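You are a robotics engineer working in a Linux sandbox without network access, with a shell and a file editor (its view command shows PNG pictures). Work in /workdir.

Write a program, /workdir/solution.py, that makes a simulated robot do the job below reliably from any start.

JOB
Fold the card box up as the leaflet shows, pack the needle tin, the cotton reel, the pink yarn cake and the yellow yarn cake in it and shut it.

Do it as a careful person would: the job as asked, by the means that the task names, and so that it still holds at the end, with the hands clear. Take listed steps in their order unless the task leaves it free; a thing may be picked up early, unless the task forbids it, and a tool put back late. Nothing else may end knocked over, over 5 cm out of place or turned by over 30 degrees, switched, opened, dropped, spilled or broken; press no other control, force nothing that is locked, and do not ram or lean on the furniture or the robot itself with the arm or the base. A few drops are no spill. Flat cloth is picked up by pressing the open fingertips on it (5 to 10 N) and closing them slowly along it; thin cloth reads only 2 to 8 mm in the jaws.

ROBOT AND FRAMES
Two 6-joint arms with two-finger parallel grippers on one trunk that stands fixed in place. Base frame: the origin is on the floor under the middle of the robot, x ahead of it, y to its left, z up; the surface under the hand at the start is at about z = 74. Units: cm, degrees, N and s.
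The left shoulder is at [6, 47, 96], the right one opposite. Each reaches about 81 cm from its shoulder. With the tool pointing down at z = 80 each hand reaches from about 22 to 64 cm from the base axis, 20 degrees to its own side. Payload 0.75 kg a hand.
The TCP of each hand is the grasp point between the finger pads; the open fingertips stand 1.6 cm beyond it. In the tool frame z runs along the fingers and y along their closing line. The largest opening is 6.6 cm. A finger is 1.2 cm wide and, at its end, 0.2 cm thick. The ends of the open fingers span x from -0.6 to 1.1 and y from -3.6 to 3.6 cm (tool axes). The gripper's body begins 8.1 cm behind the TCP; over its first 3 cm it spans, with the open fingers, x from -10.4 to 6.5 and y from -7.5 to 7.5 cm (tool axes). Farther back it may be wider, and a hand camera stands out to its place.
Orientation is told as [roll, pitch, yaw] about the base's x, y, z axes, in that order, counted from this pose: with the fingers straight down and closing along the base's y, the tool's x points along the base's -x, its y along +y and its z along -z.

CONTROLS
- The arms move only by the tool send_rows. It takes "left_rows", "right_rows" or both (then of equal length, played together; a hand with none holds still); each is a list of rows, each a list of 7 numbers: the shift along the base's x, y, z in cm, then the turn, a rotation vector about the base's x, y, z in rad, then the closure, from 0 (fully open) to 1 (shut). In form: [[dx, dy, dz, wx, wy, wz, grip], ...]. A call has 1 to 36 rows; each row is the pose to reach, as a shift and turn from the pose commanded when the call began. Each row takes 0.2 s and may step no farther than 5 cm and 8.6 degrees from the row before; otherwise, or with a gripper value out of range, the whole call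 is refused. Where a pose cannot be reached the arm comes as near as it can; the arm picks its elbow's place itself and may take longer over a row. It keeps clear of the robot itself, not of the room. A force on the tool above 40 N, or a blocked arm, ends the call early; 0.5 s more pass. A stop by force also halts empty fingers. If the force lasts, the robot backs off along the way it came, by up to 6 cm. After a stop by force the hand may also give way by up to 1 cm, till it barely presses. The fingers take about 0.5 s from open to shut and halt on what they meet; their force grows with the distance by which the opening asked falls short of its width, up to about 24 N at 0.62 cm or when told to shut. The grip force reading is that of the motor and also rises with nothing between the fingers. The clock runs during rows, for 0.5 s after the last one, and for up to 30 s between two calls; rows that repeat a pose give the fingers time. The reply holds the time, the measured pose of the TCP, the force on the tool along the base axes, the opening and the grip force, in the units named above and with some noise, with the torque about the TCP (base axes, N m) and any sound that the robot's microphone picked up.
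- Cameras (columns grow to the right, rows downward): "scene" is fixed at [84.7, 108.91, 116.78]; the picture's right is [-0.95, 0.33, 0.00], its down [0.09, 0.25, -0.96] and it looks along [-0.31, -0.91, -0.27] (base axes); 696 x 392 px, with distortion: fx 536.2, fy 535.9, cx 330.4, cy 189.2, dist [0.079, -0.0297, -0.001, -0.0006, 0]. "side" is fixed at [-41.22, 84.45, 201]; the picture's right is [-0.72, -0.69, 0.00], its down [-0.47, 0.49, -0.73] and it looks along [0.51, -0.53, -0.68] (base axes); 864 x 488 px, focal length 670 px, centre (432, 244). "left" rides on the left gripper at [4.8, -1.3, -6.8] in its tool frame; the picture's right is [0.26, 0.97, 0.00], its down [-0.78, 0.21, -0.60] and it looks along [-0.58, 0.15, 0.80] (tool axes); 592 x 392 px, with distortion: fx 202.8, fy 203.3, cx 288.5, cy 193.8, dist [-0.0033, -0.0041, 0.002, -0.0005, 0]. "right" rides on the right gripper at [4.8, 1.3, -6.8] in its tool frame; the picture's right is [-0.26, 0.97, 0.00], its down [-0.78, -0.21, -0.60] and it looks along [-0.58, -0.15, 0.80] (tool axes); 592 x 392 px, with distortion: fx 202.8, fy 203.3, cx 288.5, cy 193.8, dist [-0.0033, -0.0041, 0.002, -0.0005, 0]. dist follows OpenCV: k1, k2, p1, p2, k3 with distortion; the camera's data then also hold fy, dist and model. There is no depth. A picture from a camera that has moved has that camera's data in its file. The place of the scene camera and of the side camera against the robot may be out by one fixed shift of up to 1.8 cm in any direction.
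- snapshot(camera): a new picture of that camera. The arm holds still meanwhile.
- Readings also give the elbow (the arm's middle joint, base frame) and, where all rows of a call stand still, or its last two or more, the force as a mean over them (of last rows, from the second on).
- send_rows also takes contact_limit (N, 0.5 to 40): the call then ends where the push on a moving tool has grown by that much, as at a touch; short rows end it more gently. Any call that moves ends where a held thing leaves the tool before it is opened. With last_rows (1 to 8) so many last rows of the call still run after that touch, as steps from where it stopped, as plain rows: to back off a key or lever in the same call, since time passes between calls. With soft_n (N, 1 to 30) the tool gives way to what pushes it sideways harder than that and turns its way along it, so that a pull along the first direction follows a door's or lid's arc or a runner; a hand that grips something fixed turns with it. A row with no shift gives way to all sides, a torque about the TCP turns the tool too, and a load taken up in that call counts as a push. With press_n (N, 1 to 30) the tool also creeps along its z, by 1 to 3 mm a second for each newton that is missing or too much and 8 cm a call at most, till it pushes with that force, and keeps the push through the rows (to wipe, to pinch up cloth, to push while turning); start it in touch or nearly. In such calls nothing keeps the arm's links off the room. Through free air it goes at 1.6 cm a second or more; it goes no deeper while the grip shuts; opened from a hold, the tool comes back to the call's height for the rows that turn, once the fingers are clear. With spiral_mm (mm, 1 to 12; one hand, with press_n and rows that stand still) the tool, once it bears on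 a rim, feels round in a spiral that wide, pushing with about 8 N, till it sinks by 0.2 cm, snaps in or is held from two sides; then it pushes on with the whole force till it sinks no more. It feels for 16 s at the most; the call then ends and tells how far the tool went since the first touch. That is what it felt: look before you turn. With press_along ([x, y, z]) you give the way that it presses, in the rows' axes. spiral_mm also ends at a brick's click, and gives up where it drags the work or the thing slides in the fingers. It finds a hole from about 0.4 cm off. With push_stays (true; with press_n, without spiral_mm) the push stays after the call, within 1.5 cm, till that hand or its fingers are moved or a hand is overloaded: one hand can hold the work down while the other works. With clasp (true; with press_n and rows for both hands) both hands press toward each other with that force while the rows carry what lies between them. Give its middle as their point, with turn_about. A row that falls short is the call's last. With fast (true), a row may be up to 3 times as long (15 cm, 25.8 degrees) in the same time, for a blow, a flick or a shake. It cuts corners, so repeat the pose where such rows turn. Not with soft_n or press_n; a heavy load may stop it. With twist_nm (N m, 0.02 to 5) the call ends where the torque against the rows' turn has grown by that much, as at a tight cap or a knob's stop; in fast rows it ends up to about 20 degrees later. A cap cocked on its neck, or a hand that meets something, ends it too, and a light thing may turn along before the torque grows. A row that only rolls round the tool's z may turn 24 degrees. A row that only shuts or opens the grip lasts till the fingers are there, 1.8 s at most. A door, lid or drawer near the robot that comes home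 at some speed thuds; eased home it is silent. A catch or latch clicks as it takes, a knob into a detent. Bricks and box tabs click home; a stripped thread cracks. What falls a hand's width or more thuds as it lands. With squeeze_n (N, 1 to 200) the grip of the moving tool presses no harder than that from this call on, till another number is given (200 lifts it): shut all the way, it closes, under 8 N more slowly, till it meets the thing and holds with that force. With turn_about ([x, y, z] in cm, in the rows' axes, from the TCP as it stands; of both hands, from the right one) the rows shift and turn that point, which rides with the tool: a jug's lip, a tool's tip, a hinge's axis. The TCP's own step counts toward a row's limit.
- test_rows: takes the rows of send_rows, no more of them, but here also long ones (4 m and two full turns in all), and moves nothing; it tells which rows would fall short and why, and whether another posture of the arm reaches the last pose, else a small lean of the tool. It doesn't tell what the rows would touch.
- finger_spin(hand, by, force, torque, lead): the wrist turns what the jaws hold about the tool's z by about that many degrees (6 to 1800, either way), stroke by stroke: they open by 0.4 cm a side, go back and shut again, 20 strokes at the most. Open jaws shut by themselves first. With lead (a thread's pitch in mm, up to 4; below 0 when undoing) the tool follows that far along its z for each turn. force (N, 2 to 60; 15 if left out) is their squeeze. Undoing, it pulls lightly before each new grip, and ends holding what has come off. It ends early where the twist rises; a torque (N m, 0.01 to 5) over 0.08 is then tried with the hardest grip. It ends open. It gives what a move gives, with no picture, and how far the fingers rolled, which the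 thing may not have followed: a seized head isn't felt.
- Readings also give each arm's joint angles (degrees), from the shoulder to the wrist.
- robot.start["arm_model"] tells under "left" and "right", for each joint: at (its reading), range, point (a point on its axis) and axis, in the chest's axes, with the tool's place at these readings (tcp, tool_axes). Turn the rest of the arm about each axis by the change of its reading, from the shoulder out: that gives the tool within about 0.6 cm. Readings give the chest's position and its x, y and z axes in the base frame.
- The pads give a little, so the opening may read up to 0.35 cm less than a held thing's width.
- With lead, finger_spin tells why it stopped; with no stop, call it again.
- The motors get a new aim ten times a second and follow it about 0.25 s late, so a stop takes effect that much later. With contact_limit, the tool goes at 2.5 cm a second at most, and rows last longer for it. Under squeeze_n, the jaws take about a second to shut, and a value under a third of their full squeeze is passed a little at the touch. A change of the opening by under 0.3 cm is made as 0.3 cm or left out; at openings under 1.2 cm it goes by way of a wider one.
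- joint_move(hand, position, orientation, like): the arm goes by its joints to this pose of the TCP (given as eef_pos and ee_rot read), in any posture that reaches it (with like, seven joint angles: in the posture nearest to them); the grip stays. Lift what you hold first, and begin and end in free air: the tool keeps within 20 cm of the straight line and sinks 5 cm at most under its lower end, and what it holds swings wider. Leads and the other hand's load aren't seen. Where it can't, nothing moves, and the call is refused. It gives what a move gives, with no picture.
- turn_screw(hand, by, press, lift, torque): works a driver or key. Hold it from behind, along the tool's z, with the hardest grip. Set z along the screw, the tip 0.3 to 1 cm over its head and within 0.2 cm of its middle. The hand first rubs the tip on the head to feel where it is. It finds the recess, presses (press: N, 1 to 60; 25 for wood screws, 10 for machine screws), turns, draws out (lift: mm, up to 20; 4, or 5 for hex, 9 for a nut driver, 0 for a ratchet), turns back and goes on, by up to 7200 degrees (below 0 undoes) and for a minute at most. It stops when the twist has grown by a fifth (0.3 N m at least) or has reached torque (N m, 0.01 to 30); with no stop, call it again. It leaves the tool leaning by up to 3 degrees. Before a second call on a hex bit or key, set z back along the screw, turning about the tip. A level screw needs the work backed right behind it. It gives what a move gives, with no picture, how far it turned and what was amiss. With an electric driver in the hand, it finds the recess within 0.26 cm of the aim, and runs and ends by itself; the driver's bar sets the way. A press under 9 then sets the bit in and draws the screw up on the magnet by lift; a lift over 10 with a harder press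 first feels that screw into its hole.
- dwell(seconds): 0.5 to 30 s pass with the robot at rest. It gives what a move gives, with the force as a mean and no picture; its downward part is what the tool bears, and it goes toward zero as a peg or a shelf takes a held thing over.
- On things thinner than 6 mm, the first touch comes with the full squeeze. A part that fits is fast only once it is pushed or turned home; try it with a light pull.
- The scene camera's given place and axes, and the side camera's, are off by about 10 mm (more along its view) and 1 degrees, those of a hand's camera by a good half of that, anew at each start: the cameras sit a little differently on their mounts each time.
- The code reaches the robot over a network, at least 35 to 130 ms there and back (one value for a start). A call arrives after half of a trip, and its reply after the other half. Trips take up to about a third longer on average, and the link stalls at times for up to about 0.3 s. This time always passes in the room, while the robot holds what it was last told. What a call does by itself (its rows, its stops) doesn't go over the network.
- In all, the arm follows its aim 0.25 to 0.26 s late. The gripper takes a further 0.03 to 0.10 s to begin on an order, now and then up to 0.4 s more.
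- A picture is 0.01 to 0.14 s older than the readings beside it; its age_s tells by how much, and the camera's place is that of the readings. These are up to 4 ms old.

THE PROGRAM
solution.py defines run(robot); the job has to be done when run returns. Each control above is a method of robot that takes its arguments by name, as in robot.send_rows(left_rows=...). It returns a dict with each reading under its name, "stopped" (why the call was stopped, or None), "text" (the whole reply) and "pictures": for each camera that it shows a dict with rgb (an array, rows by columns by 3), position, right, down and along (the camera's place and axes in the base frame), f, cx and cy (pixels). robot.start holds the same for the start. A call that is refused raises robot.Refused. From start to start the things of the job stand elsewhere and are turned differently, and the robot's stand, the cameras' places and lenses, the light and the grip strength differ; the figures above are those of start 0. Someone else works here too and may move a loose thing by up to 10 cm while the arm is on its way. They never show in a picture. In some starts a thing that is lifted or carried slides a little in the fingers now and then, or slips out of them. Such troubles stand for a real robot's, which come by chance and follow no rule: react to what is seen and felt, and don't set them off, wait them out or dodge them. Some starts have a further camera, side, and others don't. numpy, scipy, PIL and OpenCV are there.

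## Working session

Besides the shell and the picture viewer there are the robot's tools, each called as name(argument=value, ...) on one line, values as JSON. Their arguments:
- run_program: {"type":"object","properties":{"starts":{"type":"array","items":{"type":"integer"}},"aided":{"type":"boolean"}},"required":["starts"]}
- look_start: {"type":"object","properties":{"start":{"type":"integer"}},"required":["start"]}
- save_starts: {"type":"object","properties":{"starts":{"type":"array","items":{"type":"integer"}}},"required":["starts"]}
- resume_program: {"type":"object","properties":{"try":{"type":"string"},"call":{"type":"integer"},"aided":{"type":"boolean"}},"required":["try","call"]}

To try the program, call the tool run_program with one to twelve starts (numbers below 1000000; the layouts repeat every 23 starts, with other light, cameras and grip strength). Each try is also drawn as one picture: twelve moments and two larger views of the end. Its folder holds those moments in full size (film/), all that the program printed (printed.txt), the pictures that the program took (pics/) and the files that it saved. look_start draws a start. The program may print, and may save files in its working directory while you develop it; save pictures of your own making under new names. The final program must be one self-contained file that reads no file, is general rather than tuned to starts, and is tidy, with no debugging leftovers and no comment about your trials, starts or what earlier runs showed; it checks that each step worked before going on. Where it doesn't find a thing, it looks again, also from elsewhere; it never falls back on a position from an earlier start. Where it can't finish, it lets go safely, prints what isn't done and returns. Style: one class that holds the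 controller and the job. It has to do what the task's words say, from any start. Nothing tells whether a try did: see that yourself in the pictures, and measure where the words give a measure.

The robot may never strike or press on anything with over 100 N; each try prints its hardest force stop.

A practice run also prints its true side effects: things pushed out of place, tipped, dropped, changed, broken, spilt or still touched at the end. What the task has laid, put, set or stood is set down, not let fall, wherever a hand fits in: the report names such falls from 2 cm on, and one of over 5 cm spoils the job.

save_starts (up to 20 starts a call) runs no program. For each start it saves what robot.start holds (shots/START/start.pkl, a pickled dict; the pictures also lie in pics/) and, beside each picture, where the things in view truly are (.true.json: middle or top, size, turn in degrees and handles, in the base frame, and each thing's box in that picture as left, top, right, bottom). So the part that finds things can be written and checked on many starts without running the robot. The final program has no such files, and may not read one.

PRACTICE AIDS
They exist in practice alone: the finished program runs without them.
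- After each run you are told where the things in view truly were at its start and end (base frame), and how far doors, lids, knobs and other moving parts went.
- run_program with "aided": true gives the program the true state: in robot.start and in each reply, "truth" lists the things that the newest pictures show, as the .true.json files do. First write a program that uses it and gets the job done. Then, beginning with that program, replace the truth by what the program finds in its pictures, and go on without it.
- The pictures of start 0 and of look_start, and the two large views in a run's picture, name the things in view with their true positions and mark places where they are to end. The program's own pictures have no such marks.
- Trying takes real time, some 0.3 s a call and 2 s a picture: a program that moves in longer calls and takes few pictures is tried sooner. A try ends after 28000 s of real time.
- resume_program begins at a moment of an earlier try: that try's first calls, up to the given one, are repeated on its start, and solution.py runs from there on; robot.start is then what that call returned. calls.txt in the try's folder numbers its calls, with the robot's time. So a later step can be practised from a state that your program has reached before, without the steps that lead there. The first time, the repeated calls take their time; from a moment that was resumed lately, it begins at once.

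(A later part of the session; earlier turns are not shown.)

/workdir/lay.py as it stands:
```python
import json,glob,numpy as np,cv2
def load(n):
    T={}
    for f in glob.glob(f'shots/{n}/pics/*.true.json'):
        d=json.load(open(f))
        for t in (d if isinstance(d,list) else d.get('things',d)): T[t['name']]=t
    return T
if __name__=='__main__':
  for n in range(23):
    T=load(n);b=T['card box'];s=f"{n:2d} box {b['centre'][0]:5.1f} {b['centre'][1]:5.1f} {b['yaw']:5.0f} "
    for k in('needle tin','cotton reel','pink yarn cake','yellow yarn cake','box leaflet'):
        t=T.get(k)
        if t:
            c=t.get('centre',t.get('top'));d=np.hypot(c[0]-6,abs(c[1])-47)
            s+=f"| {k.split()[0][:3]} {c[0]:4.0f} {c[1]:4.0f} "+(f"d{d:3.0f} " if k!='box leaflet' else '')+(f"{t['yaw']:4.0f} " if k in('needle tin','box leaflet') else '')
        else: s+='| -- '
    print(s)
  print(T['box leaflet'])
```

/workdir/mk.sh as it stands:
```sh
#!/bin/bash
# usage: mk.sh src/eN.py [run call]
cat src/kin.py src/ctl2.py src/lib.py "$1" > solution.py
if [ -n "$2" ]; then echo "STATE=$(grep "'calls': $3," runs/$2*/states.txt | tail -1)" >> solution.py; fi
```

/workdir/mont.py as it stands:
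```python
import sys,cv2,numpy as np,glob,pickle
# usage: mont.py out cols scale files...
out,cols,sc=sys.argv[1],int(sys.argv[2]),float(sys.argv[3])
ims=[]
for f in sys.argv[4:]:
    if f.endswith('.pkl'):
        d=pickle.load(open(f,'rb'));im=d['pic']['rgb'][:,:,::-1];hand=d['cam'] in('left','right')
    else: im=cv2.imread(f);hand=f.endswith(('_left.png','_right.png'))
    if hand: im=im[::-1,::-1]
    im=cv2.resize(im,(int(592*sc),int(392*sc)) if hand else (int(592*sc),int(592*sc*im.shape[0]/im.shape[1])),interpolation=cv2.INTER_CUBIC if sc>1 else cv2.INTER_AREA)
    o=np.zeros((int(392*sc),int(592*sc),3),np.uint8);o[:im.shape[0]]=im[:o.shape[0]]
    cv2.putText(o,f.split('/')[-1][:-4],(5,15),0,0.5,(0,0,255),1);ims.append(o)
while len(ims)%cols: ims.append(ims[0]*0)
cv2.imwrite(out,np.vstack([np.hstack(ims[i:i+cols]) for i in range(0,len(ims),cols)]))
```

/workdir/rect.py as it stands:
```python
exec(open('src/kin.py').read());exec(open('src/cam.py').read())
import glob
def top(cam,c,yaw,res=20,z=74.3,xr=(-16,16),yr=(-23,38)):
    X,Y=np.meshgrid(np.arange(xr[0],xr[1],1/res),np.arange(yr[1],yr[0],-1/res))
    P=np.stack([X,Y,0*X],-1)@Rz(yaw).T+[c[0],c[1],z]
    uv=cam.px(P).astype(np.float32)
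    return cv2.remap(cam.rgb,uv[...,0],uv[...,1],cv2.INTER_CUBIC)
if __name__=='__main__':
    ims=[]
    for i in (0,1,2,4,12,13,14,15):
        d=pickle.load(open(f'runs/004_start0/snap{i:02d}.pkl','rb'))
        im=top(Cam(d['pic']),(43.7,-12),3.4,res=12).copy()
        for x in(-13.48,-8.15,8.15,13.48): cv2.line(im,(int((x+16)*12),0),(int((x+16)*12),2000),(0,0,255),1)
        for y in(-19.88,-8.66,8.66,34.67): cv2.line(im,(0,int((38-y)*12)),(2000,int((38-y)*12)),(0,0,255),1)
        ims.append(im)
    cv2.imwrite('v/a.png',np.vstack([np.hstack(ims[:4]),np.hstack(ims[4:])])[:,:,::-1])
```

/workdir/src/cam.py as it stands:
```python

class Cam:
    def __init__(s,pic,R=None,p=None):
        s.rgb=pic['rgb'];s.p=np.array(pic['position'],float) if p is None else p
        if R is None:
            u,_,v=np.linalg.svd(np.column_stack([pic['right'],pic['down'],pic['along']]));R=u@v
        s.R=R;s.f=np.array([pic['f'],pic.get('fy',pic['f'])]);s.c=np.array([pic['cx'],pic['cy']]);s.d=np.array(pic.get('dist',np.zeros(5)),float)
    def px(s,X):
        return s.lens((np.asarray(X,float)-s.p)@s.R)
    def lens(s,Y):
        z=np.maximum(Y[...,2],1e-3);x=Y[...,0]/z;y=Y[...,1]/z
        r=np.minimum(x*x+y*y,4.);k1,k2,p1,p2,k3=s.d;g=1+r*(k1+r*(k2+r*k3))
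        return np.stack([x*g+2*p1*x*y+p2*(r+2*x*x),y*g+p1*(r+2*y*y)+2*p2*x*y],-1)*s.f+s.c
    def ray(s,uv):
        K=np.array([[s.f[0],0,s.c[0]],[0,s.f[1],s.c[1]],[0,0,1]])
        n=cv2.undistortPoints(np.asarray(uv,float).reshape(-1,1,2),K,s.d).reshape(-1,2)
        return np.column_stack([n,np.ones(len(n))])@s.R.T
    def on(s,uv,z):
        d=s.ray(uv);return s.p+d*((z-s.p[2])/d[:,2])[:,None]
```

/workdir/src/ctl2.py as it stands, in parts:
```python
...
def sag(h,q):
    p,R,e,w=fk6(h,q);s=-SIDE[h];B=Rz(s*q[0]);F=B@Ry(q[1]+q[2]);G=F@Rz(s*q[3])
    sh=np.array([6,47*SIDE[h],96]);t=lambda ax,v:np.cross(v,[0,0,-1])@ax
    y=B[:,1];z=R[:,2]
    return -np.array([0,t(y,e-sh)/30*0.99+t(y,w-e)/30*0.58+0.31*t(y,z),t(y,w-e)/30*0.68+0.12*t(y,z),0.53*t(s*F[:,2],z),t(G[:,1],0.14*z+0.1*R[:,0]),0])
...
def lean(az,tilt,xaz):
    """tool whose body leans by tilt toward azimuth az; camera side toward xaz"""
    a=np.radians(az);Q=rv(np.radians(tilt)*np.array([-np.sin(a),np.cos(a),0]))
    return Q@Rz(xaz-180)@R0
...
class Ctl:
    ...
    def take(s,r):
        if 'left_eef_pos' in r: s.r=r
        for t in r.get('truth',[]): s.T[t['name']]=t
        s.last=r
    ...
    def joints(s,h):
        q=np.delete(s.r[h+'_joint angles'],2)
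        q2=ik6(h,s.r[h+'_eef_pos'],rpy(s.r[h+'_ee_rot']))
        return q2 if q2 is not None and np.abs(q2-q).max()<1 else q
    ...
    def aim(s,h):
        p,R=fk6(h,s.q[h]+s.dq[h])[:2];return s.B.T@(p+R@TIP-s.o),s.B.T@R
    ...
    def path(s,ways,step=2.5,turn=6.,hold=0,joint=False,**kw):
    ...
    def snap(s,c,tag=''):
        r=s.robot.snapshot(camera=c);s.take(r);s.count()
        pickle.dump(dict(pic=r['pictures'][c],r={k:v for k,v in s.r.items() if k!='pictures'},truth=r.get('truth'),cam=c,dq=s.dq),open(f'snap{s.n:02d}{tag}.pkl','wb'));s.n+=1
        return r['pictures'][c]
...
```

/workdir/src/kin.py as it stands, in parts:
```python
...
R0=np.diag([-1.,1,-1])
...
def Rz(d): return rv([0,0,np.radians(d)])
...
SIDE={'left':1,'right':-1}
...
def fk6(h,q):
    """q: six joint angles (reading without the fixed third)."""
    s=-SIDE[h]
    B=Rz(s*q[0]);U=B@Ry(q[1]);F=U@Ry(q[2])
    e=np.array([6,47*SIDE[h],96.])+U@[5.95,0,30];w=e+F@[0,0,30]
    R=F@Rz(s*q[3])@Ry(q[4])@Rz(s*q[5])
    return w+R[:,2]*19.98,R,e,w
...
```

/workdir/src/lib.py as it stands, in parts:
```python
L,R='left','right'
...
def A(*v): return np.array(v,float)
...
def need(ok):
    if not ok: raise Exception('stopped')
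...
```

```bash
cd /workdir; for f in ba.py fing.py cal2.py; do echo "#### $f"; cat $f; done; ls runs | tr '\n' ' '; ls runs/077*
```

```text
#### ba.py
exec(open('src/kin.py').read());exec(open('src/cam.py').read())
from scipy.ndimage import map_coordinates,gaussian_filter
from scipy.optimize import least_squares
from rect import top
np.set_printoptions(precision=3,suppress=True,linewidth=200)
names='fx1 fy1 fx0 wy0 wx wy1 wy2 c1x c1y c2x c2y ey ex ecx ecy sx fwx iwx iy tx0 tx1 ty eyf'.split()
p0=dict(fx1=6.3,fy1=34.67,fx0=7.4,wy0=29.6,wx=12.2,wy1=27.9,wy2=19.4,c1x=11.,c1y=17.0,c2x=9.4,c2y=15.1,ey=14.2,ex=13.2,ecx=12.2,ecy=12.7,sx=13.47,fwx=8.1,iwx=7.6,iy=-19.6,tx0=2.9,tx1=5.9,ty=-19.9,eyf=-14.2)
def segs(p):
    g=type('g',(),p)
    S=[((0,g.fy1),(g.fx1,g.fy1)),((g.fx1,g.fy1),(g.fx0,30.4)),((7.9,g.wy0),(g.wx,g.wy1)),((g.wx,g.wy1),(g.wx,g.wy2)),((g.wx,g.wy2),(g.c1x,17.0)),((g.c1x,17.0),(g.c2x,15.1)),
       ((9.5,g.ey),(g.ecx,g.ey)),((g.ecx,g.ey),(g.ex,g.ecy)),((g.ex,g.ecy),(g.ex,8.6)),((g.sx,8.2),(g.sx,-8.2)),((g.ex,-8.6),(g.ex,-g.ecy)),((g.ex,-g.ecy),(g.ecx,g.eyf)),((g.ecx,g.eyf),(8.6,g.eyf)),
       ((g.iwx,-15),(g.iwx,g.iy)),((g.iwx,g.iy),(6.2,g.iy)),((5.7,g.ty),(3.1,g.ty)),((2.4,g.iy),(0,g.iy))]
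    S=np.array(S);M=S[:,::-1]*[-1,1]
    return np.concatenate([S,M])
S0=segs(p0);NS=[max(2,int(np.linalg.norm(b-a)/0.4)) for a,b in S0]
def samples(p):
    P=[];N=[]
    for (a,b),n in zip(segs(p),NS):
        t=np.linspace(0.12,0.88,n)[:,None];d=unit(b-a)
        P.append(a+(b-a)*t);N.append(np.tile([-d[1],d[0]],(n,1)))
    P=np.vstack(P);N=np.vstack(N)
    return np.column_stack([P,0*P[:,0]]),np.column_stack([N,0*P[:,0]])
TH=0.28
def sil(P,N,cp):
    Q=P.copy();Q[:,2]=np.where(((cp-P)*N).sum(1)>0,0,TH);return Q
def search(cam,L,dark,Q,N,rng):
    uv=cam.px(Q);T=np.cross([0,0,1],N);t=cam.px(Q+0.05*T)-uv;t/=np.linalg.norm(t,axis=1)[:,None]+1e-9
    n=np.column_stack([-t[:,1],t[:,0]]);n*=np.sign(((cam.px(Q+0.05*N)-uv)*n).sum(1))[:,None]
    s=np.arange(-rng-2,rng+2.01,0.5);G=uv[:,None]+s[None,:,None]*n[:,None]
    v=map_coordinates(L,[G[...,1],G[...,0]],order=1,mode='nearest');dk=map_coordinates(dark,[G[...,1],G[...,0]],order=0,cval=1)
    g=v[:,4:]-v[:,:-4];g[(dk[:,4:]+dk[:,:-4])>0]=0
    k=np.clip(g.argmax(1),1,g.shape[1]-2);i=np.arange(len(k));a,b,c=g[i,k-1],g[i,k],g[i,k+1]
    off=s[2:-2][k]+0.5*np.clip(0.5*(a-c)/(a-2*b+c-1e-9),-1,1)
    ok=(b>20)&(a>0)&(c>0)&(dk[:,len(s)//2]==0)&((Q-cam.p)@cam.R[:,2]>2)&(np.linalg.norm(((Q-cam.p)@cam.R)[:,:2],axis=1)/((Q-cam.p)@cam.R[:,2])<1.9)
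    return uv+off[:,None]*n,n,ok
def prep(rgb):
    L=gaussian_filter(rgb[...,2].astype(float),0.6)
    dark=(gaussian_filter(rgb[...,0].astype(float),1.5)<85).astype(np.uint8)
    dark=cv2.dilate(cv2.morphologyEx(dark,cv2.MORPH_OPEN,np.ones((5,5))),np.ones((7,7))).astype(float)
    return L,dark
def moved(cam,x):
    c=Cam.__new__(Cam);c.__dict__=dict(cam.__dict__);c.R=rv(x[:3])@cam.R;c.p=cam.p+x[3:];return c
def fit(cam,p,rngs=(30,20,12,8,5,3,3)):
    L,dark=prep(cam.rgb);P,N=samples(p)
    for r in rngs:
        Q=sil(P,N,cam.p);m,n,ok=search(cam,L,dark,Q,N,r)
        f=lambda x:np.r_[((moved(cam,x).px(Q[ok])-m[ok])*n[ok]).sum(1),x[:3]*r,x[3:]*r/20]
        x=least_squares(f,np.zeros(6),loss='cauchy',f_scale=r/6).x;e=f(x)[:-6];cam=moved(cam,x)
    return cam,(m,n,ok),np.median(np.abs(e))
def inbox(pic,c,yaw):
    cam=Cam(pic);cam.p=Rz(-yaw)@(cam.p-[c[0],c[1],74.0]);cam.R=Rz(-yaw)@cam.R;return cam
if __name__=='__main__':
    cams=[];p=dict(p0)
    for i in (0,1,2,4,5,6,7,12,13,14,15,16,17):
        d=pickle.load(open(f'runs/004_start0/snap{i:02d}.pkl','rb'))
        c0=inbox(d['pic'],(43.7,-12),3.4);c,o,e=fit(c0,p);cams.append(c)
        print(i,o[2].sum(),round(e,2),c.p-c0.p,np.degrees(logR(c.R@c0.R.T)))
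    for it in range(3):
        fits=[fit(c,p,(4,3)) for c in cams];cams=[f[0] for f in fits]
        def f(x):
            q=dict(zip(names,x[:len(names)]));P,N=samples(q);r=[]
            for k,(c,(m,n,ok),e) in enumerate(fits):
                cc=moved(c,x[len(names)+6*k:][:6]);r.append(((cc.px(sil(P,N,c.p)[ok])-m[ok])*n[ok]).sum(1))
            r.append([(q['sx']-13.47)*300,(q['ey']+q['eyf'])*300]);r.append((x[:len(names)]-[p0[k] for k in names])*0.1)
            return np.concatenate(r)
        x=least_squares(f,np.r_[[p[k] for k in names],np.zeros(6*len(cams))],loss='soft_l1',f_scale=0.4,max_nfev=15).x
        p=dict(zip(names,x));cams=[moved(c,x[len(names)+6*k:][:6]) for k,c in enumerate(cams)]
        print({k:round(float(v),2) for k,v in p.items()},np.median(np.abs(f(x))))
    pickle.dump(p,open('outline.pkl','wb'))
    ims=np.array([top(c,(0,0),0,res=30,z=TH,xr=(-15,15),yr=(-21,36)) for c in cams]).astype(float)
    ims[ims[...,0]<85]=np.nan
    im=np.nan_to_num(np.nanmedian(ims,0)).astype(np.uint8)
    cv2.imwrite('v/top.png',np.rot90(im)[:,:,::-1])
#### fing.py
exec(open('src/kin.py').read());exec(open('src/cam.py').read())
from scipy.ndimage import map_coordinates,gaussian_filter
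from scipy.optimize import least_squares
np.set_printoptions(precision=3,suppress=True,linewidth=200)
def moved(cam,x):
    c=Cam.__new__(Cam);c.__dict__=dict(cam.__dict__);c.R=rv(x[:3])@cam.R;c.p=cam.p+x[3:];return c
names='xa ya dxa dya zt xc dxc'.split()
p0=np.array([0.84,0.285,0.204,0.426,1.631,-0.12,-0.36,0.099])
def pts(p,half=3.3):
    xa,ya,dxa,dya,zt,xc,dxc,dyc=p
    P=[];T=[]
    for s in(-1,1):
        t=np.linspace(0.3,3.0,14)[:,None]
        d=np.array([dxa,s*dya,-1]);P.append([xa,s*(half+ya),zt]+t*d);T.append(np.tile(-s*d,(14,1)))
        t=np.linspace(-0.3,0.3,6)[:,None]
        d=np.array([-1,0,0]);P.append([0,s*half,zt]+t*d);T.append(np.tile(s*d,(6,1)))
        t=np.linspace(0.3,5,20)[:,None]
        d=np.array([dxc,s*dyc,-1]);P.append([xc,s*half,zt]+t*d);T.append(np.tile(s*d,(20,1)))
    return np.vstack(P),np.vstack(T)
def search(cam,L,P,T,rng):
    uv=cam.px(P);t=cam.px(P+0.02*T)-uv;t/=np.linalg.norm(t,axis=1)[:,None];n=np.column_stack([-t[:,1],t[:,0]])
    s=np.arange(-rng-1,rng+1.01,0.5);G=uv[:,None]+s[None,:,None]*n[:,None]
    v=map_coordinates(L,[G[...,1],G[...,0]],order=1,mode='nearest')
    g=v[:,4:]-v[:,:-4];g=g*(v[:,:-4]<110)
    k=np.clip(g.argmax(1),1,g.shape[1]-2);i=np.arange(len(k));a,b,c=g[i,k-1],g[i,k],g[i,k+1]
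    off=s[2:-2][k]+0.5*np.clip(0.5*(a-c)/(a-2*b+c-1e-9),-1,1)
    return uv+off[:,None]*n,n,(b>20)&(a>0)&(c>0)
def fit(cam,x,p,rngs):
    L=gaussian_filter(cam.rgb[...,0].astype(float),0.6);P,T=pts(p)
    for r in rngs:
        m,n,ok=search(moved(cam,x),L,P,T,r)
        f=lambda x:np.r_[((moved(cam,x).px(P[ok])-m[ok])*n[ok]).sum(1),x[:3]*r*30,x[3:]*r/3]
        x=least_squares(f,x,loss='soft_l1',f_scale=r/6).x
    return x,(m,n,ok),np.median(np.abs(f(x)[:-6]))
if __name__=='__main__':
  cams=[]
  for s in range(23):
    d=pickle.load(open(f'shots/{s}/start.pkl','rb'))
    for h in SIDE:
        k=SIDE[h]
        u,_,v=np.linalg.svd(np.array([[0.256*k,0.967,0],[-0.776,0.205*k,-0.597],[-0.577,0.153*k,0.802]]).T)
        cams.append(Cam(d['pictures'][h],u@v,np.array([4.76,-1.27*k,-6.75])))
  p=p0;X=[np.zeros(6)]*46
  for it in range(4):
    F=[fit(c,x,p,(30,20,12,8,5,3) if it<2 else (4,3)) for c,x in zip(cams,X)];X=[f[0] for f in F]
    print(np.array([f[2] for f in F]))
    def f(y):
        P,T=pts(y[:8]);r=[]
        for k,(c,(x,(m,n,ok),e)) in enumerate(zip(cams,F)):
            x=y[8+6*k:][:6];r.append(np.r_[((moved(c,x).px(P[ok])-m[ok])*n[ok]).sum(1),x[:3]*60,x[3:]*1])
        return np.concatenate(r)
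    y=least_squares(f,np.r_[p,np.ravel(X)],loss='soft_l1',f_scale=0.4,max_nfev=12).x
    p=y[:8];X=list(y[8:].reshape(-1,6));print(p,np.median(np.abs(f(y))))
  X=np.array(X);X[:,:3]*=57.3
  print(X[:12]);print(X[::2].mean(0),X[1::2].mean(0),X.std(0))
#### cal2.py
exec(open('src/kin.py').read())
np.set_printoptions(precision=2,suppress=True,linewidth=200)
data=pickle.load(open('cal.pkl','rb'))
def jac(h,q):
    p,R,e,w=fk6(h,q);J=[]
    for i in range(6):
        d=np.zeros(6);d[i]=0.01;p2,R2=fk6(h,q+d)[:2];J.append(np.r_[p2-p,np.degrees(logR(R2@R.T))]/0.01)
    return np.array(J).T
W=np.array([1,1,1,.3,.3,.3])
for (run,h),rows in data.items():
    rows=[r for r in rows if r['n']>100]
    for model in('off','off+tool','off+tool+sag','off+tool+sag+lash','world+tool'):
        A=[];b=[]
        for r in rows:
            J=jac(h,r['q']);p,R,e,w=fk6(h,r['q']);cols=[J] if 'off' in model else [np.eye(6)]
            if 'tool' in model: cols.append(np.block([[R,0*R],[0*R,R]]))
            if 'sag' in model:
                rr=lambda x:np.hypot(*(x-[6,47*SIDE[h],0])[:2])
                m=(w+p)/2
                cols.append(np.column_stack([J[:,1]*(rr(e)*2+rr(w)+rr(m))/100,J[:,2]*(rr(w)+rr(m)-2*rr(e))/50,J[:,4]*-J[2,4]*3,J[:,3]*-J[2,3]*3]))
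            if 'lash' in model: cols.append(J*np.tanh((r['qc']-r['q'])/0.2))
            A.append(np.hstack(cols)*W[:,None]);b.append(np.r_[r['pw']-r['p'],np.degrees(logR(r['Rw']@r['R'].T))]*W)
        A=np.vstack(A);b=np.concatenate(b);x=np.linalg.solve(A.T@A+0.002*np.eye(A.shape[1]),A.T@b);res=(b-A@x).reshape(-1,6)/W
        print(run[-7:],h,model,'res',res.std(0),'x',x)
    E=np.array([r['qc']-r['q'] for r in rows]);print('   deadband',E.mean(0),E.std(0))
003_start0 004_start0 005_start5 006_start22 006_start5 007_start5 007_start9 008_start5 009_start5 010_start5 011_start5 012_start5 013_start5 014_start5 015_start5 016_start5 017_start5 018_start5 019_start5 020_start5 021_start5 022_start5 023_start5 024_start5 025_start5 026_start5 027_start5 028_start5 029_start5 030_start5 031_start22 031_start5 032_start5 033_start5 034_start5 035_start5 036_start5 037_start5 038_start5 039_start5 040_start5 041_start5 042_start5 043_start5 044_start5 045_start5 046_start5 047_start5 048_start5 049_start5 050_start5 051_start5 052_start5 053_start5 054_start5 055_start5 056_start5 057_start5 058_start5 059_start5 060_start5 061_start5 062_start5 063_start5 064_start5 065_start5 066_start5 067_start5 068_start5 069_start5 070_start5 071_start5 072_start5 073_start5 074_start5 075_start5 076_start5 077_start5 calls.txt
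film
film.png
log.pkl
pics
printed.txt
snap00.pkl
snap01.pkl
snap02.pkl
snap03.pkl
snap04.pkl
solution.py
states.txt
```

```bash
cd /workdir; python3 lay.py; ls start0 start0/pics; cat rect.py; cat crops.py
```

```text
 0 box  43.7 -12.0     3 | nee   61  -35 d 56    4 | cot   46  -46 d 40 | pin   65   21 d 65 | yel   65   31 d 61 | -- 
 1 box  37.2 -12.1   -26 | nee   63  -45 d 57   88 | cot   30  -53 d 24 | pin   29   36 d 26 | yel   49   31 d 46 | -- 
 2 box  33.6  -9.8   -33 | nee   42  -38 d 37  164 | cot   43  -31 d 41 | pin   25   36 d 22 | yel   59   35 d 54 | -- 
 3 box  35.4 -10.5   -29 | nee   54  -44 d 48  -45 | cot   24  -45 d 18 | pin   62   30 d 59 | yel   33   36 d 29 | -- 
 4 box  46.9 -14.5     6 | nee   46  -46 d 40   17 | cot   29  -47 d 23 | pin   39   31 d 37 | yel   64   23 d 63 | -- 
 5 box  39.2  -5.4     1 | nee   43  -33 d 40  -23 | cot   59  -24 d 58 | pin   40   35 d 36 | yel   54   32 d 50 | -- 
 6 box  44.0 -10.1   171 | nee   59  -46 d 53 -111 | cot   24  -21 d 31 | pin   38   37 d 34 | yel   57   37 d 52 | -- 
 7 box  44.6   0.3   165 | nee   41  -40 d 36  -38 | cot   62  -49 d 56 | pin   56   38 d 51 | yel   36   40 d 31 | -- 
 8 box  37.1  -7.4     3 | nee   38  -38 d 34 -144 | cot   27  -43 d 21 | pin   35   34 d 32 | yel   40   48 d 34 | -- 
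 9 box  34.3  -6.3   -36 | nee   36  -35 d 32  119 | cot   58  -22 d 58 | pin   43   34 d 39 | yel   42   56 d 37 | -- 
10 box  39.5  -4.7    26 | nee   34  -44 d 29   -5 | cot   31  -26 d 32 | pin   32   38 d 28 | yel   48   39 d 43 | -- 
11 box  34.2   4.4    11 | nee   36  -35 d 32  -16 | cot   37  -21 d 40 | pin   29   50 d 23 | yel   48   32 d 44 | -- 
12 box  41.5  -0.7    23 | nee   43  -35 d 38   62 | cot   51  -46 d 45 | pin   49   34 d 45 | yel   65   24 d 63 | -- 
13 box  48.0  -6.8     9 | nee   55  -49 d 49  -87 | cot   46  -50 d 40 | pin   52   33 d 48 | yel   41   46 d 35 | -- 
14 box  42.7  -5.1    28 | nee   59  -45 d 53  -73 | cot   49  -44 d 43 | pin   38   33 d 35 | yel   50   27 d 49 | -- 
15 box  42.5 -13.3     9 | nee   46  -49 d 40  -98 | cot   60  -27 d 57 | pin   36   38 d 31 | yel   59   33 d 55 | -- 
16 box  34.5  -7.6     6 | nee   31  -47 d 25  -91 | cot   52  -47 d 46 | pin   38   38 d 33 | yel   56   29 d 53 | -- 
17 box  42.6 -10.6     5 | nee   47  -40 d 41  160 | cot   73  -43 d 68 | pin   68   30 d 64 | yel   52   33 d 49 | -- 
18 box  34.1  -6.0     7 | nee   43  -38 d 38  -24 | cot   58  -34 d 54 | pin   54   37 d 49 | yel   28   37 d 25 | -- 
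19 box  47.6  -6.5    23 | nee   36  -37 d 31   43 | cot   44  -55 d 39 | pin   36   34 d 32 | yel   44   31 d 41 | -- 
20 box  44.6  -5.7    30 | nee   38  -53 d 33  -40 | cot   34  -27 d 34 | pin   41   30 d 39 | yel   54   30 d 51 | -- 
21 box  32.4  -4.6    13 | nee   48  -36 d 44  121 | cot   33  -36 d 29 | pin   40   50 d 35 | yel   36   33 d 33 | -- 
22 box  37.8  -3.7     6 | nee   52  -32 d 48   37 | cot   25  -33 d 24 | pin   54   34 d 50 | yel   46   42 d 40 | -- 
start0:
pics

start0/pics:
000_left.json
000_left.png
000_right.json
000_right.png
000_scene.json
000_scene.png
000_side.json
000_side.png
exec(open('src/kin.py').read());exec(open('src/cam.py').read())
import glob
def top(cam,c,yaw,res=20,z=74.3,xr=(-16,16),yr=(-23,38)):
    X,Y=np.meshgrid(np.arange(xr[0],xr[1],1/res),np.arange(yr[1],yr[0],-1/res))
    P=np.stack([X,Y,0*X],-1)@Rz(yaw).T+[c[0],c[1],z]
    uv=cam.px(P).astype(np.float32)
    return cv2.remap(cam.rgb,uv[...,0],uv[...,1],cv2.INTER_CUBIC)
if __name__=='__main__':
    ims=[]
    for i in (0,1,2,4,12,13,14,15):
        d=pickle.load(open(f'runs/004_start0/snap{i:02d}.pkl','rb'))
        im=top(Cam(d['pic']),(43.7,-12),3.4,res=12).copy()
        for x in(-13.48,-8.15,8.15,13.48): cv2.line(im,(int((x+16)*12),0),(int((x+16)*12),2000),(0,0,255),1)
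        for y in(-19.88,-8.66,8.66,34.67): cv2.line(im,(0,int((38-y)*12)),(2000,int((38-y)*12)),(0,0,255),1)
        ims.append(im)
    cv2.imwrite('v/a.png',np.vstack([np.hstack(ims[:4]),np.hstack(ims[4:])])[:,:,::-1])
exec(open('src/kin.py').read());exec(open('src/cam.py').read())
import json
rows={k:[] for k in('needle tin','cotton reel','pink yarn cake','yellow yarn cake')}
for n in range(23):
    d=pickle.load(open(f'shots/{n}/start.pkl','rb'))
    for h in('left','right'):
        T=json.load(open(f'shots/{n}/pics/000_{h}.true.json'));T=T if isinstance(T,list) else T['things']
        for t in T:
            if t['name'] in rows:
                k=[k for k in t if 'box' in k][0];l,u,r,b=t[k];c=((l+r)/2,(u+b)/2);w=max(r-l,b-u)*0.75+4
                M=np.array([[w/40,0,c[0]-w],[0,w/40,c[1]-w]]);im=cv2.warpAffine(d['pictures'][h]['rgb'],M,(80,80),flags=cv2.INTER_CUBIC|cv2.WARP_INVERSE_MAP)
                cv2.putText(im,str(n),(0,10),0,0.35,(255,0,0));rows[t['name']].append(im)
out=[]
for k,v in rows.items():
    v=(v+[v[0]*0]*20)[:20];out.append(np.hstack(v))
cv2.imwrite('v/a.png',np.vstack(out)[:,:,::-1])Traceback (most recent call last):
  File "/workdir/lay.py", line 18, in <module>
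    print(T['box leaflet'])
          ~^^^^^^^^^^^^^^^
KeyError: 'box leaflet'
```

View /workdir/start0/pics/000_side.png

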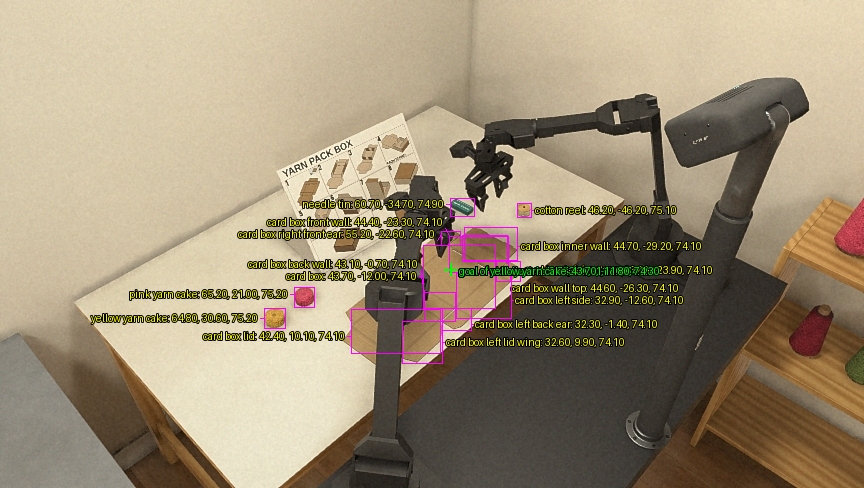

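```bash
cd /workdir; python3 mont.py v/a.png 4 0.65 shots/{1,6,7,12,17,9}/pics/000_{left,right}.png; sed -i "s/k=\[k for k in t if 'box' in k\]\[0\];l,u,r,b=t\[k\]/\n                if 'box' not in t: continue\n                l,u,r,b=t['box']/" crops.py; sed -i 's#v/a.png#v/b.png#' crops.py; python3 crops.py
```

```text
(no output)
```

View /workdir/v/a.png

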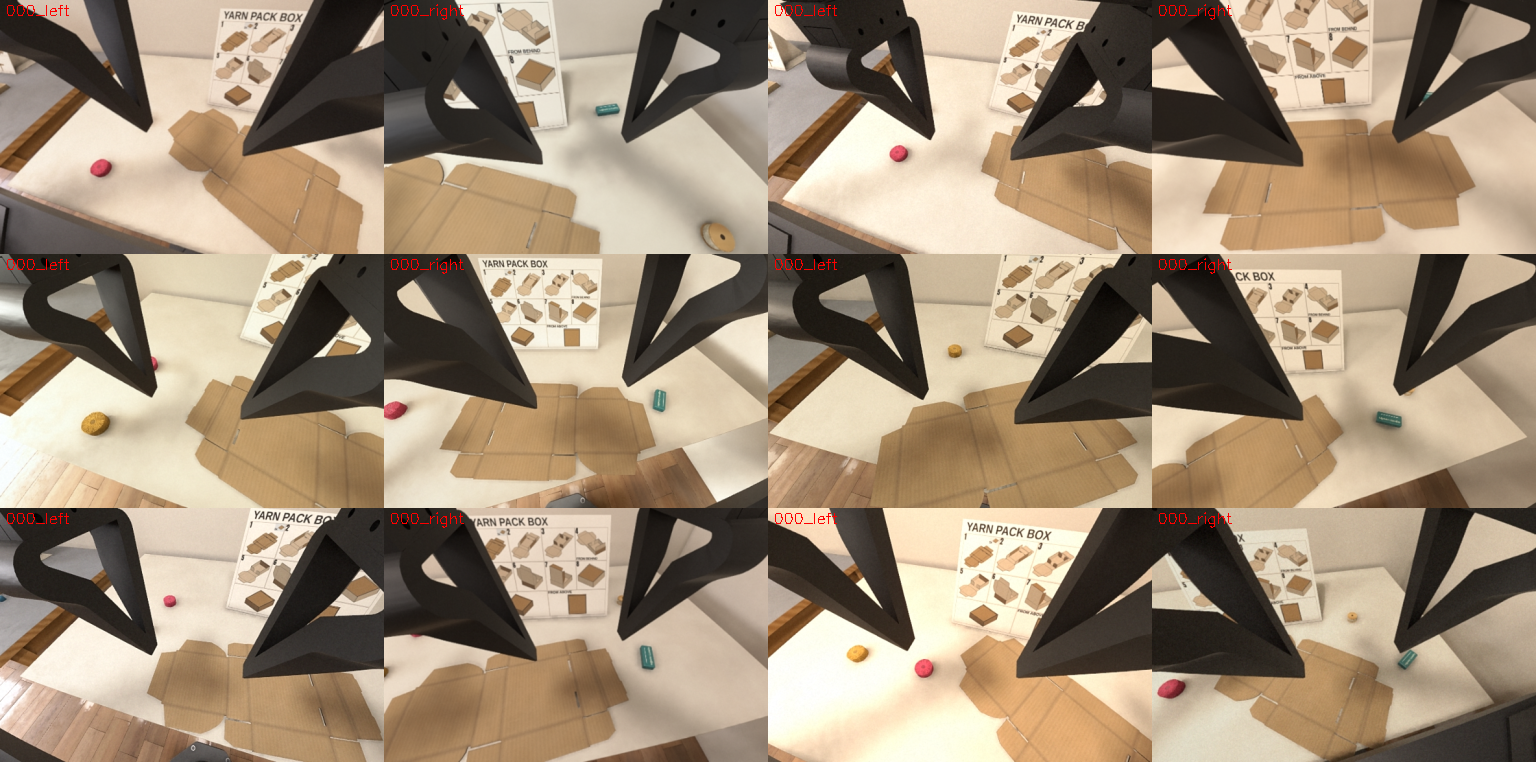

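View /workdir/v/b.png

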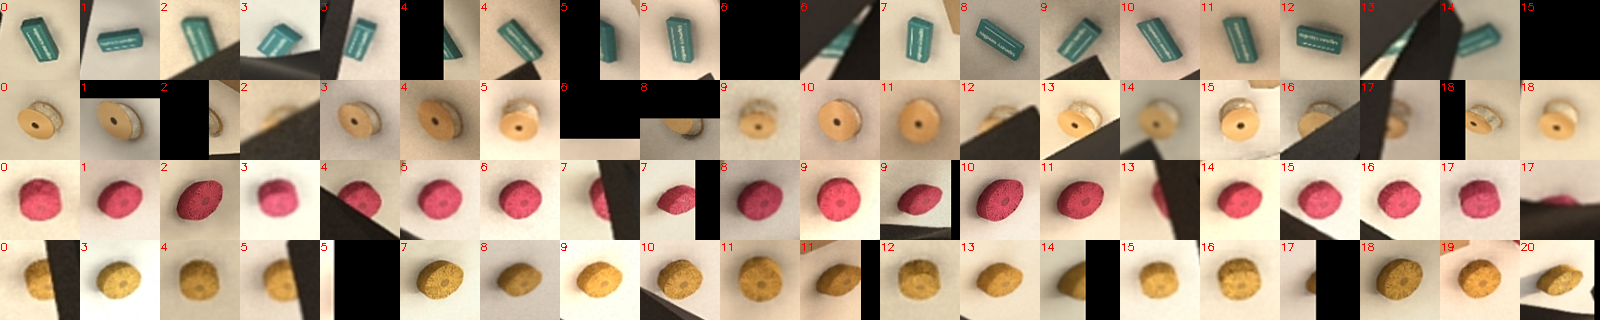

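```bash
cd /workdir; cat > col.py <<'EOF'
exec(open('src/kin.py').read());exec(open('src/cam.py').read())
import json
from lay import load
np.set_printoptions(precision=2,suppress=True,linewidth=200)
res={}
for n in range(23):
    d=pickle.load(open(f'shots/{n}/start.pkl','rb'));TT=load(n);b=TT['card box']
    for h in('left','right'):
        cam=Cam(d['pictures'][h]);im=cv2.GaussianBlur(cam.rgb.astype(np.float32),(0,0),1.0);lg=np.log(im+4)
        H,W=im.shape[:2];uv=np.stack(np.meshgrid(np.arange(W),np.arange(H)),-1).reshape(-1,2);r=cam.ray(uv);P=cam.on(uv,74.).reshape(H,W,3);down=(r[:,2]<-0.1).reshape(H,W)
        reg=down&(P[...,0]>28)&(P[...,0]<57)&(abs(P[...,1])<50)
        top=np.percentile(im[...,2][reg],95);tab=reg&(im[...,2]>0.7*top)&(im.max(2)<250)
        ref=np.median(lg[tab],0);c=lg-ref;u=c[...,0]-c[...,1];v=c[...,1]-c[...,2];l=c.mean(2)
        Q=(P-b['centre'])@Rz(b['yaw']);card=down&(abs(Q[...,0])<6)&(Q[...,1]>-12)&(Q[...,1]<26)&(im[...,0]>90)
        out=reg&((abs(Q[...,0])>17)|(Q[...,1]<-24)|(Q[...,1]>39))&(im[...,2]>90)
        dark=im.max(2)<70;dark=cv2.erode(dark.astype(np.uint8),np.ones((9,9)))>0
        def add(k,m):
            if m.sum()>10: res.setdefault(k,[]).append(np.percentile(np.stack([u[m],v[m],l[m]],1),[5,50,95],axis=0))
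        add('card',card);add('table',out);add('dark',dark)
        res.setdefault('ref',[]).append(np.tile(np.exp(ref),(3,1)))
        for t in json.load(open(f'shots/{n}/pics/000_{h}.true.json'))['things']:
            if t['name'] in('needle tin','cotton reel','pink yarn cake','yellow yarn cake') and 'box' in t:
                x0,y0,x1,y1=t['box'];m=np.zeros((H,W),np.uint8);cv2.ellipse(m,((x0+x1)//2,(y0+y1)//2),(int((x1-x0)*.25),int((y1-y0)*.25)),0,0,360,1,-1)
                if (im.max(2)[max(y0,0):y1,max(x0,0):x1]<60).mean()<0.03: add(t['name'],m>0)
for k,v in res.items():
    v=np.array(v);print(k,len(v),'min5',v[:,0].min(0),'medians',v[:,1].min(0),np.median(v[:,1],0),v[:,1].max(0),'max95',v[:,2].max(0))
EOF
python3 col.py; cat tops.py; python3 -c "
import pickle
for n in (0,5,7,12):
    d=pickle.load(open(f'shots/{n}/start.pkl','rb'));print([ (k,d[k]) for k in d if k.startswith('chest')], list(d['pictures']), {k:v for k,v in d['pictures']['left'].items() if k!='rgb'})
print(d.keys())"
```

```text
card 46 min5 [ 0.12  0.15 -0.82] medians [ 0.13  0.19 -0.58] [ 0.15  0.22 -0.38] [ 0.17  0.25 -0.15] max95 [ 0.2   0.27 -0.1 ]
table 46 min5 [-0.14 -0.13 -0.5 ] medians [-0.12 -0.05 -0.08] [-0.   -0.    0.02] [0.01 0.01 0.19] max95 [0.28 0.22 0.21]
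dark 46 min5 [-0.07 -0.1  -2.54] medians [-0.01 -0.02 -1.81] [ 0.04  0.01 -1.63] [ 0.08  0.06 -1.41] max95 [ 0.17  0.12 -1.09]
ref 46 min5 [175.68 161.89 142.44] medians [175.68 161.89 142.44] [233.41 211.49 183.11] [248.01 235.67 213.78] max95 [248.01 235.67 213.78]
pink yarn cake 21 min5 [ 0.35 -0.32 -1.63] medians [ 0.78 -0.3  -1.42] [ 0.82 -0.29 -0.5 ] [ 0.96 -0.25 -0.4 ] max95 [ 1.04 -0.1  -0.36]
needle tin 22 min5 [-0.62 -0.08 -1.19] medians [-0.49 -0.05 -1.11] [-0.44 -0.03 -0.6 ] [-0.32 -0.02 -0.49] max95 [-0.13  0.01 -0.23]
cotton reel 20 min5 [ 0.03  0.07 -1.09] medians [ 0.06  0.12 -0.57] [ 0.17  0.33 -0.34] [ 0.2   0.38 -0.17] max95 [ 0.25  0.45 -0.05]
yellow yarn cake 21 min5 [ 0.1   0.25 -1.19] medians [ 0.16  0.48 -1.08] [ 0.22  0.62 -0.51] [ 0.27  0.78 -0.27] max95 [ 0.31  0.87 -0.2 ]
exec(open('src/kin.py').read());exec(open('src/cam.py').read())
ims=[]
for n in range(23):
    d=pickle.load(open(f'shots/{n}/start.pkl','rb'));c=Cam(d['pictures']['side'])
    X,Y=np.meshgrid(np.arange(100,5,-0.5),np.arange(75,-85,-0.5),indexing='ij');uv=c.px(np.stack([X,Y,0*X+74],-1)).astype(np.float32)
    im=cv2.remap(c.rgb,uv[...,0],uv[...,1],cv2.INTER_LINEAR)[:,:,::-1].copy()
    for x in range(20,100,20): cv2.line(im,(0,(100-x)*2),(320,(100-x)*2),(255,0,0),1)
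    for y in range(-60,80,30): cv2.line(im,((75-y)*2,0),((75-y)*2,190),(255,0,0),1)
    cv2.putText(im,str(n),(3,15),0,0.6,(0,0,255),2);ims.append(im)
ims+=[ims[0]*0]*2
cv2.imwrite('v/a.png',np.vstack([np.hstack(ims[i:i+5]) for i in range(0,25,5)]))
[('chest position', [0.0, -0.02, 95.99]), ('chest axes', [[1.0, 0.0, 0.0], [0.0, 1.0, 0.0], [0.0, 0.0, 1.0]])] ['scene', 'right', 'left', 'side'] {'position': array([ 30.08,   4.92, 105.54]), 'right': array([-0.2502,  0.968 ,  0.0221]), 'down': array([0.7852, 0.1895, 0.5895]), 'along': array([ 0.5665,  0.1649, -0.8074]), 'f': 202.8, 'cx': 288.5, 'cy': 193.8, 'fy': 203.3, 'dist': array([-0.0033, -0.0041,  0.002 , -0.0005,  0.    ]), 'model': 'radial', 'age_s': 0.107}
[('chest position', [0.0, -0.0, 96.0]), ('chest axes', [[1.0, -0.0004, 0.0], [0.0004, 1.0, 0.0], [0.0, 0.0, 1.0]])] ['scene', 'right', 'left', 'side'] {'position': array([ 27.87,  12.51, 110.79]), 'right': array([-0.2523,  0.9675,  0.0195]), 'down': array([0.784 , 0.1925, 0.5901]), 'along': array([ 0.5672,  0.1641, -0.8071]), 'f': 202.8, 'cx': 288.5, 'cy': 193.8, 'fy': 203.3, 'dist': array([-0.0033, -0.0041,  0.002 , -0.0005,  0.    ]), 'model': 'radial', 'age_s': 0.044}
[('chest position', [0.01, 0.01, 96.0]), ('chest axes', [[1.0, -0.0004, 0.0], [0.0004, 1.0, 0.0], [0.0, 0.0, 1.0]])] ['scene', 'right', 'left', 'side'] {'position': array([ 32.98,  16.82, 104.79]), 'right': array([-0.2535,  0.9671,  0.0192]), 'down': array([0.7857, 0.1944, 0.5873]), 'along': array([ 0.5642,  0.1639, -0.8092]), 'f': 202.8, 'cx': 288.5, 'cy': 193.8, 'fy': 203.3, 'dist': array([-0.0033, -0.0041,  0.002 , -0.0005,  0.    ]), 'model': 'radial', 'age_s': 0.028}
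[('chest position', [-0.0, -0.02, 96.0]), ('chest axes', [[1.0, -0.0004, 0.0], [0.0004, 1.0, 0.0], [0.0, 0.0, 1.0]])] ['scene', 'right', 'left', 'side'] {'position': array([ 28.22,  11.58, 104.92]), 'right': array([-0.2513,  0.9677,  0.0196]), 'down': array([0.7853, 0.1921, 0.5885]), 'along': array([ 0.5658,  0.1633, -0.8082]), 'f': 202.8, 'cx': 288.5, 'cy': 193.8, 'fy': 203.3, 'dist': array([-0.0033, -0.0041,  0.002 , -0.0005,  0.    ]), 'model': 'radial', 'age_s': 0.037}
dict_keys(['stopped', 'text', 'time_s', 'left_eef_pos', 'left_ee_rot', 'left_force', 'left_wrist_torque', 'left_opening', 'left_grip_force', 'left_joint angles', 'left_elbow', 'right_eef_pos', 'right_ee_rot', 'right_force', 'right_wrist_torque', 'right_opening', 'right_grip_force', 'right_joint angles', 'right_elbow', 'chest position', 'chest axes', 'pictures', 'arm_model'])/workdir/col.py:24: RuntimeWarning: Mean of empty slice.
  if (im.max(2)[max(y0,0):y1,max(x0,0):x1]<60).mean()<0.03: add(t['name'],m>0)
numpy/_core/_methods.py:144: RuntimeWarning: invalid value encountered in scalar divide
  ret = ret.dtype.type(ret / rcount)
```

```bash
cd /workdir; python3 tops.py
```

```text
(no output)
```

View /workdir/v/a.png

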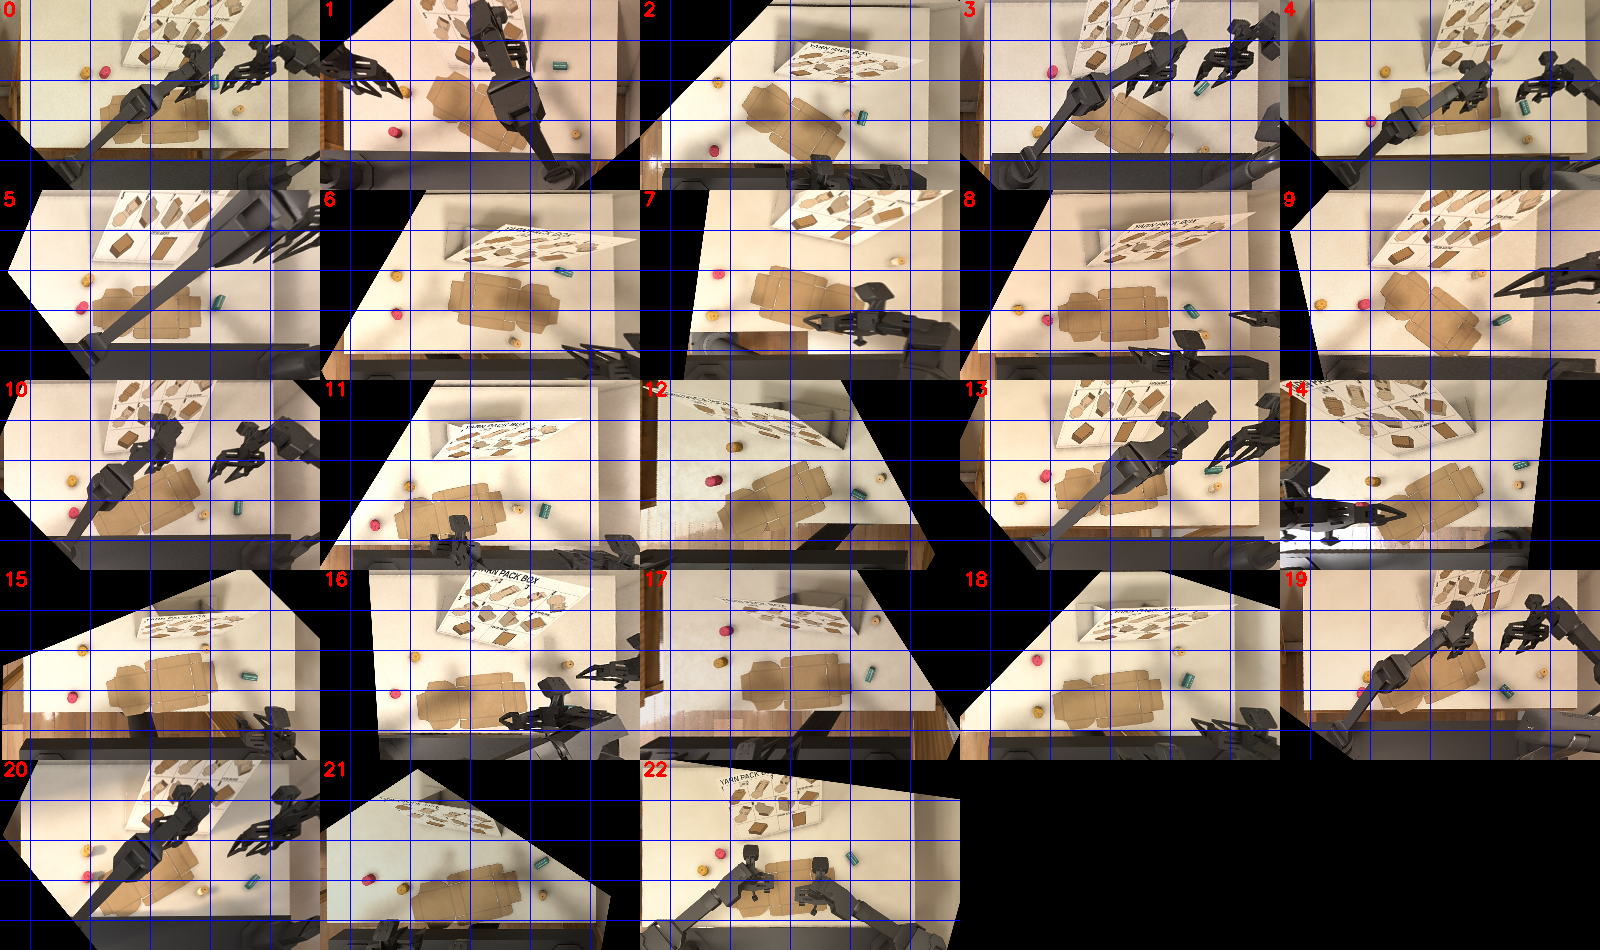

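```bash
cd /workdir; cat > src/e33.py <<'EOF'
def run(robot):
    c=Ctl(robot);c.o=A(0,0,74);c.yaw=0.;c.B=np.eye(3)
    for h in SIDE:
        print(h,c.r[h+'_eef_pos'],c.r[h+'_ee_rot'])
        p=np.round(np.array(c.r[h+'_eef_pos'])+[0,0,3]);t=c.r['time_s']
        r=robot.joint_move(hand=h,position=p.tolist(),orientation=[0,0,0],like=c.r[h+'_joint angles']);c.take(r)
        print(' ->',p,r[h+'_eef_pos'],r[h+'_ee_rot'],r['time_s']-t,[l for l in r['text'].split('\n') if not l.startswith(('time_s','left_','right_','chest'))])
        q=c.joints(h);print('  est cmd',fk6(h,q+sag(h,q))[0]);c.q[h]=q;c.P[h]=p;c.R[h]=R0;c.dq[h]*=0
    def pose(h,x,y,z,az,t,xaz):
        k=SIDE[h];return (A(x,k*y,z),lean(k*az,t,k*xaz),1)
    need(c.path({h:[(c.aim(h)[0]*[1,1,0]+[0,0,24],None,1),pose(h,32,40,22,0,0,180)] for h in SIDE}))
    for h in SIDE:
        for v in((32,40,22,0,0,180),(46,38,22,0,0,180),(38,20,18,0,0,90),(42,8,14,0,0,135),(33,2,20,0,0,200),(36,-2,14,90,35,180),(40,10,16,90,25,260),(38,28,20,0,0,180)):
            need(c.path({h:[pose(h,*v)]},joint=True,hold=2));c.snap(h);print(h,c.pose(h)[0]-c.aim(h)[0])
    print(robot.test_rows(right_rows=[[-20,-10,-18,0,0,0,1]]))
    print(robot.test_rows(right_rows=[[0,-10,-18,0,0,0,1]]))
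    print(robot.snapshot(camera='left').keys())
EOF
./mk.sh src/e33.py
```

```text
(no output)
```

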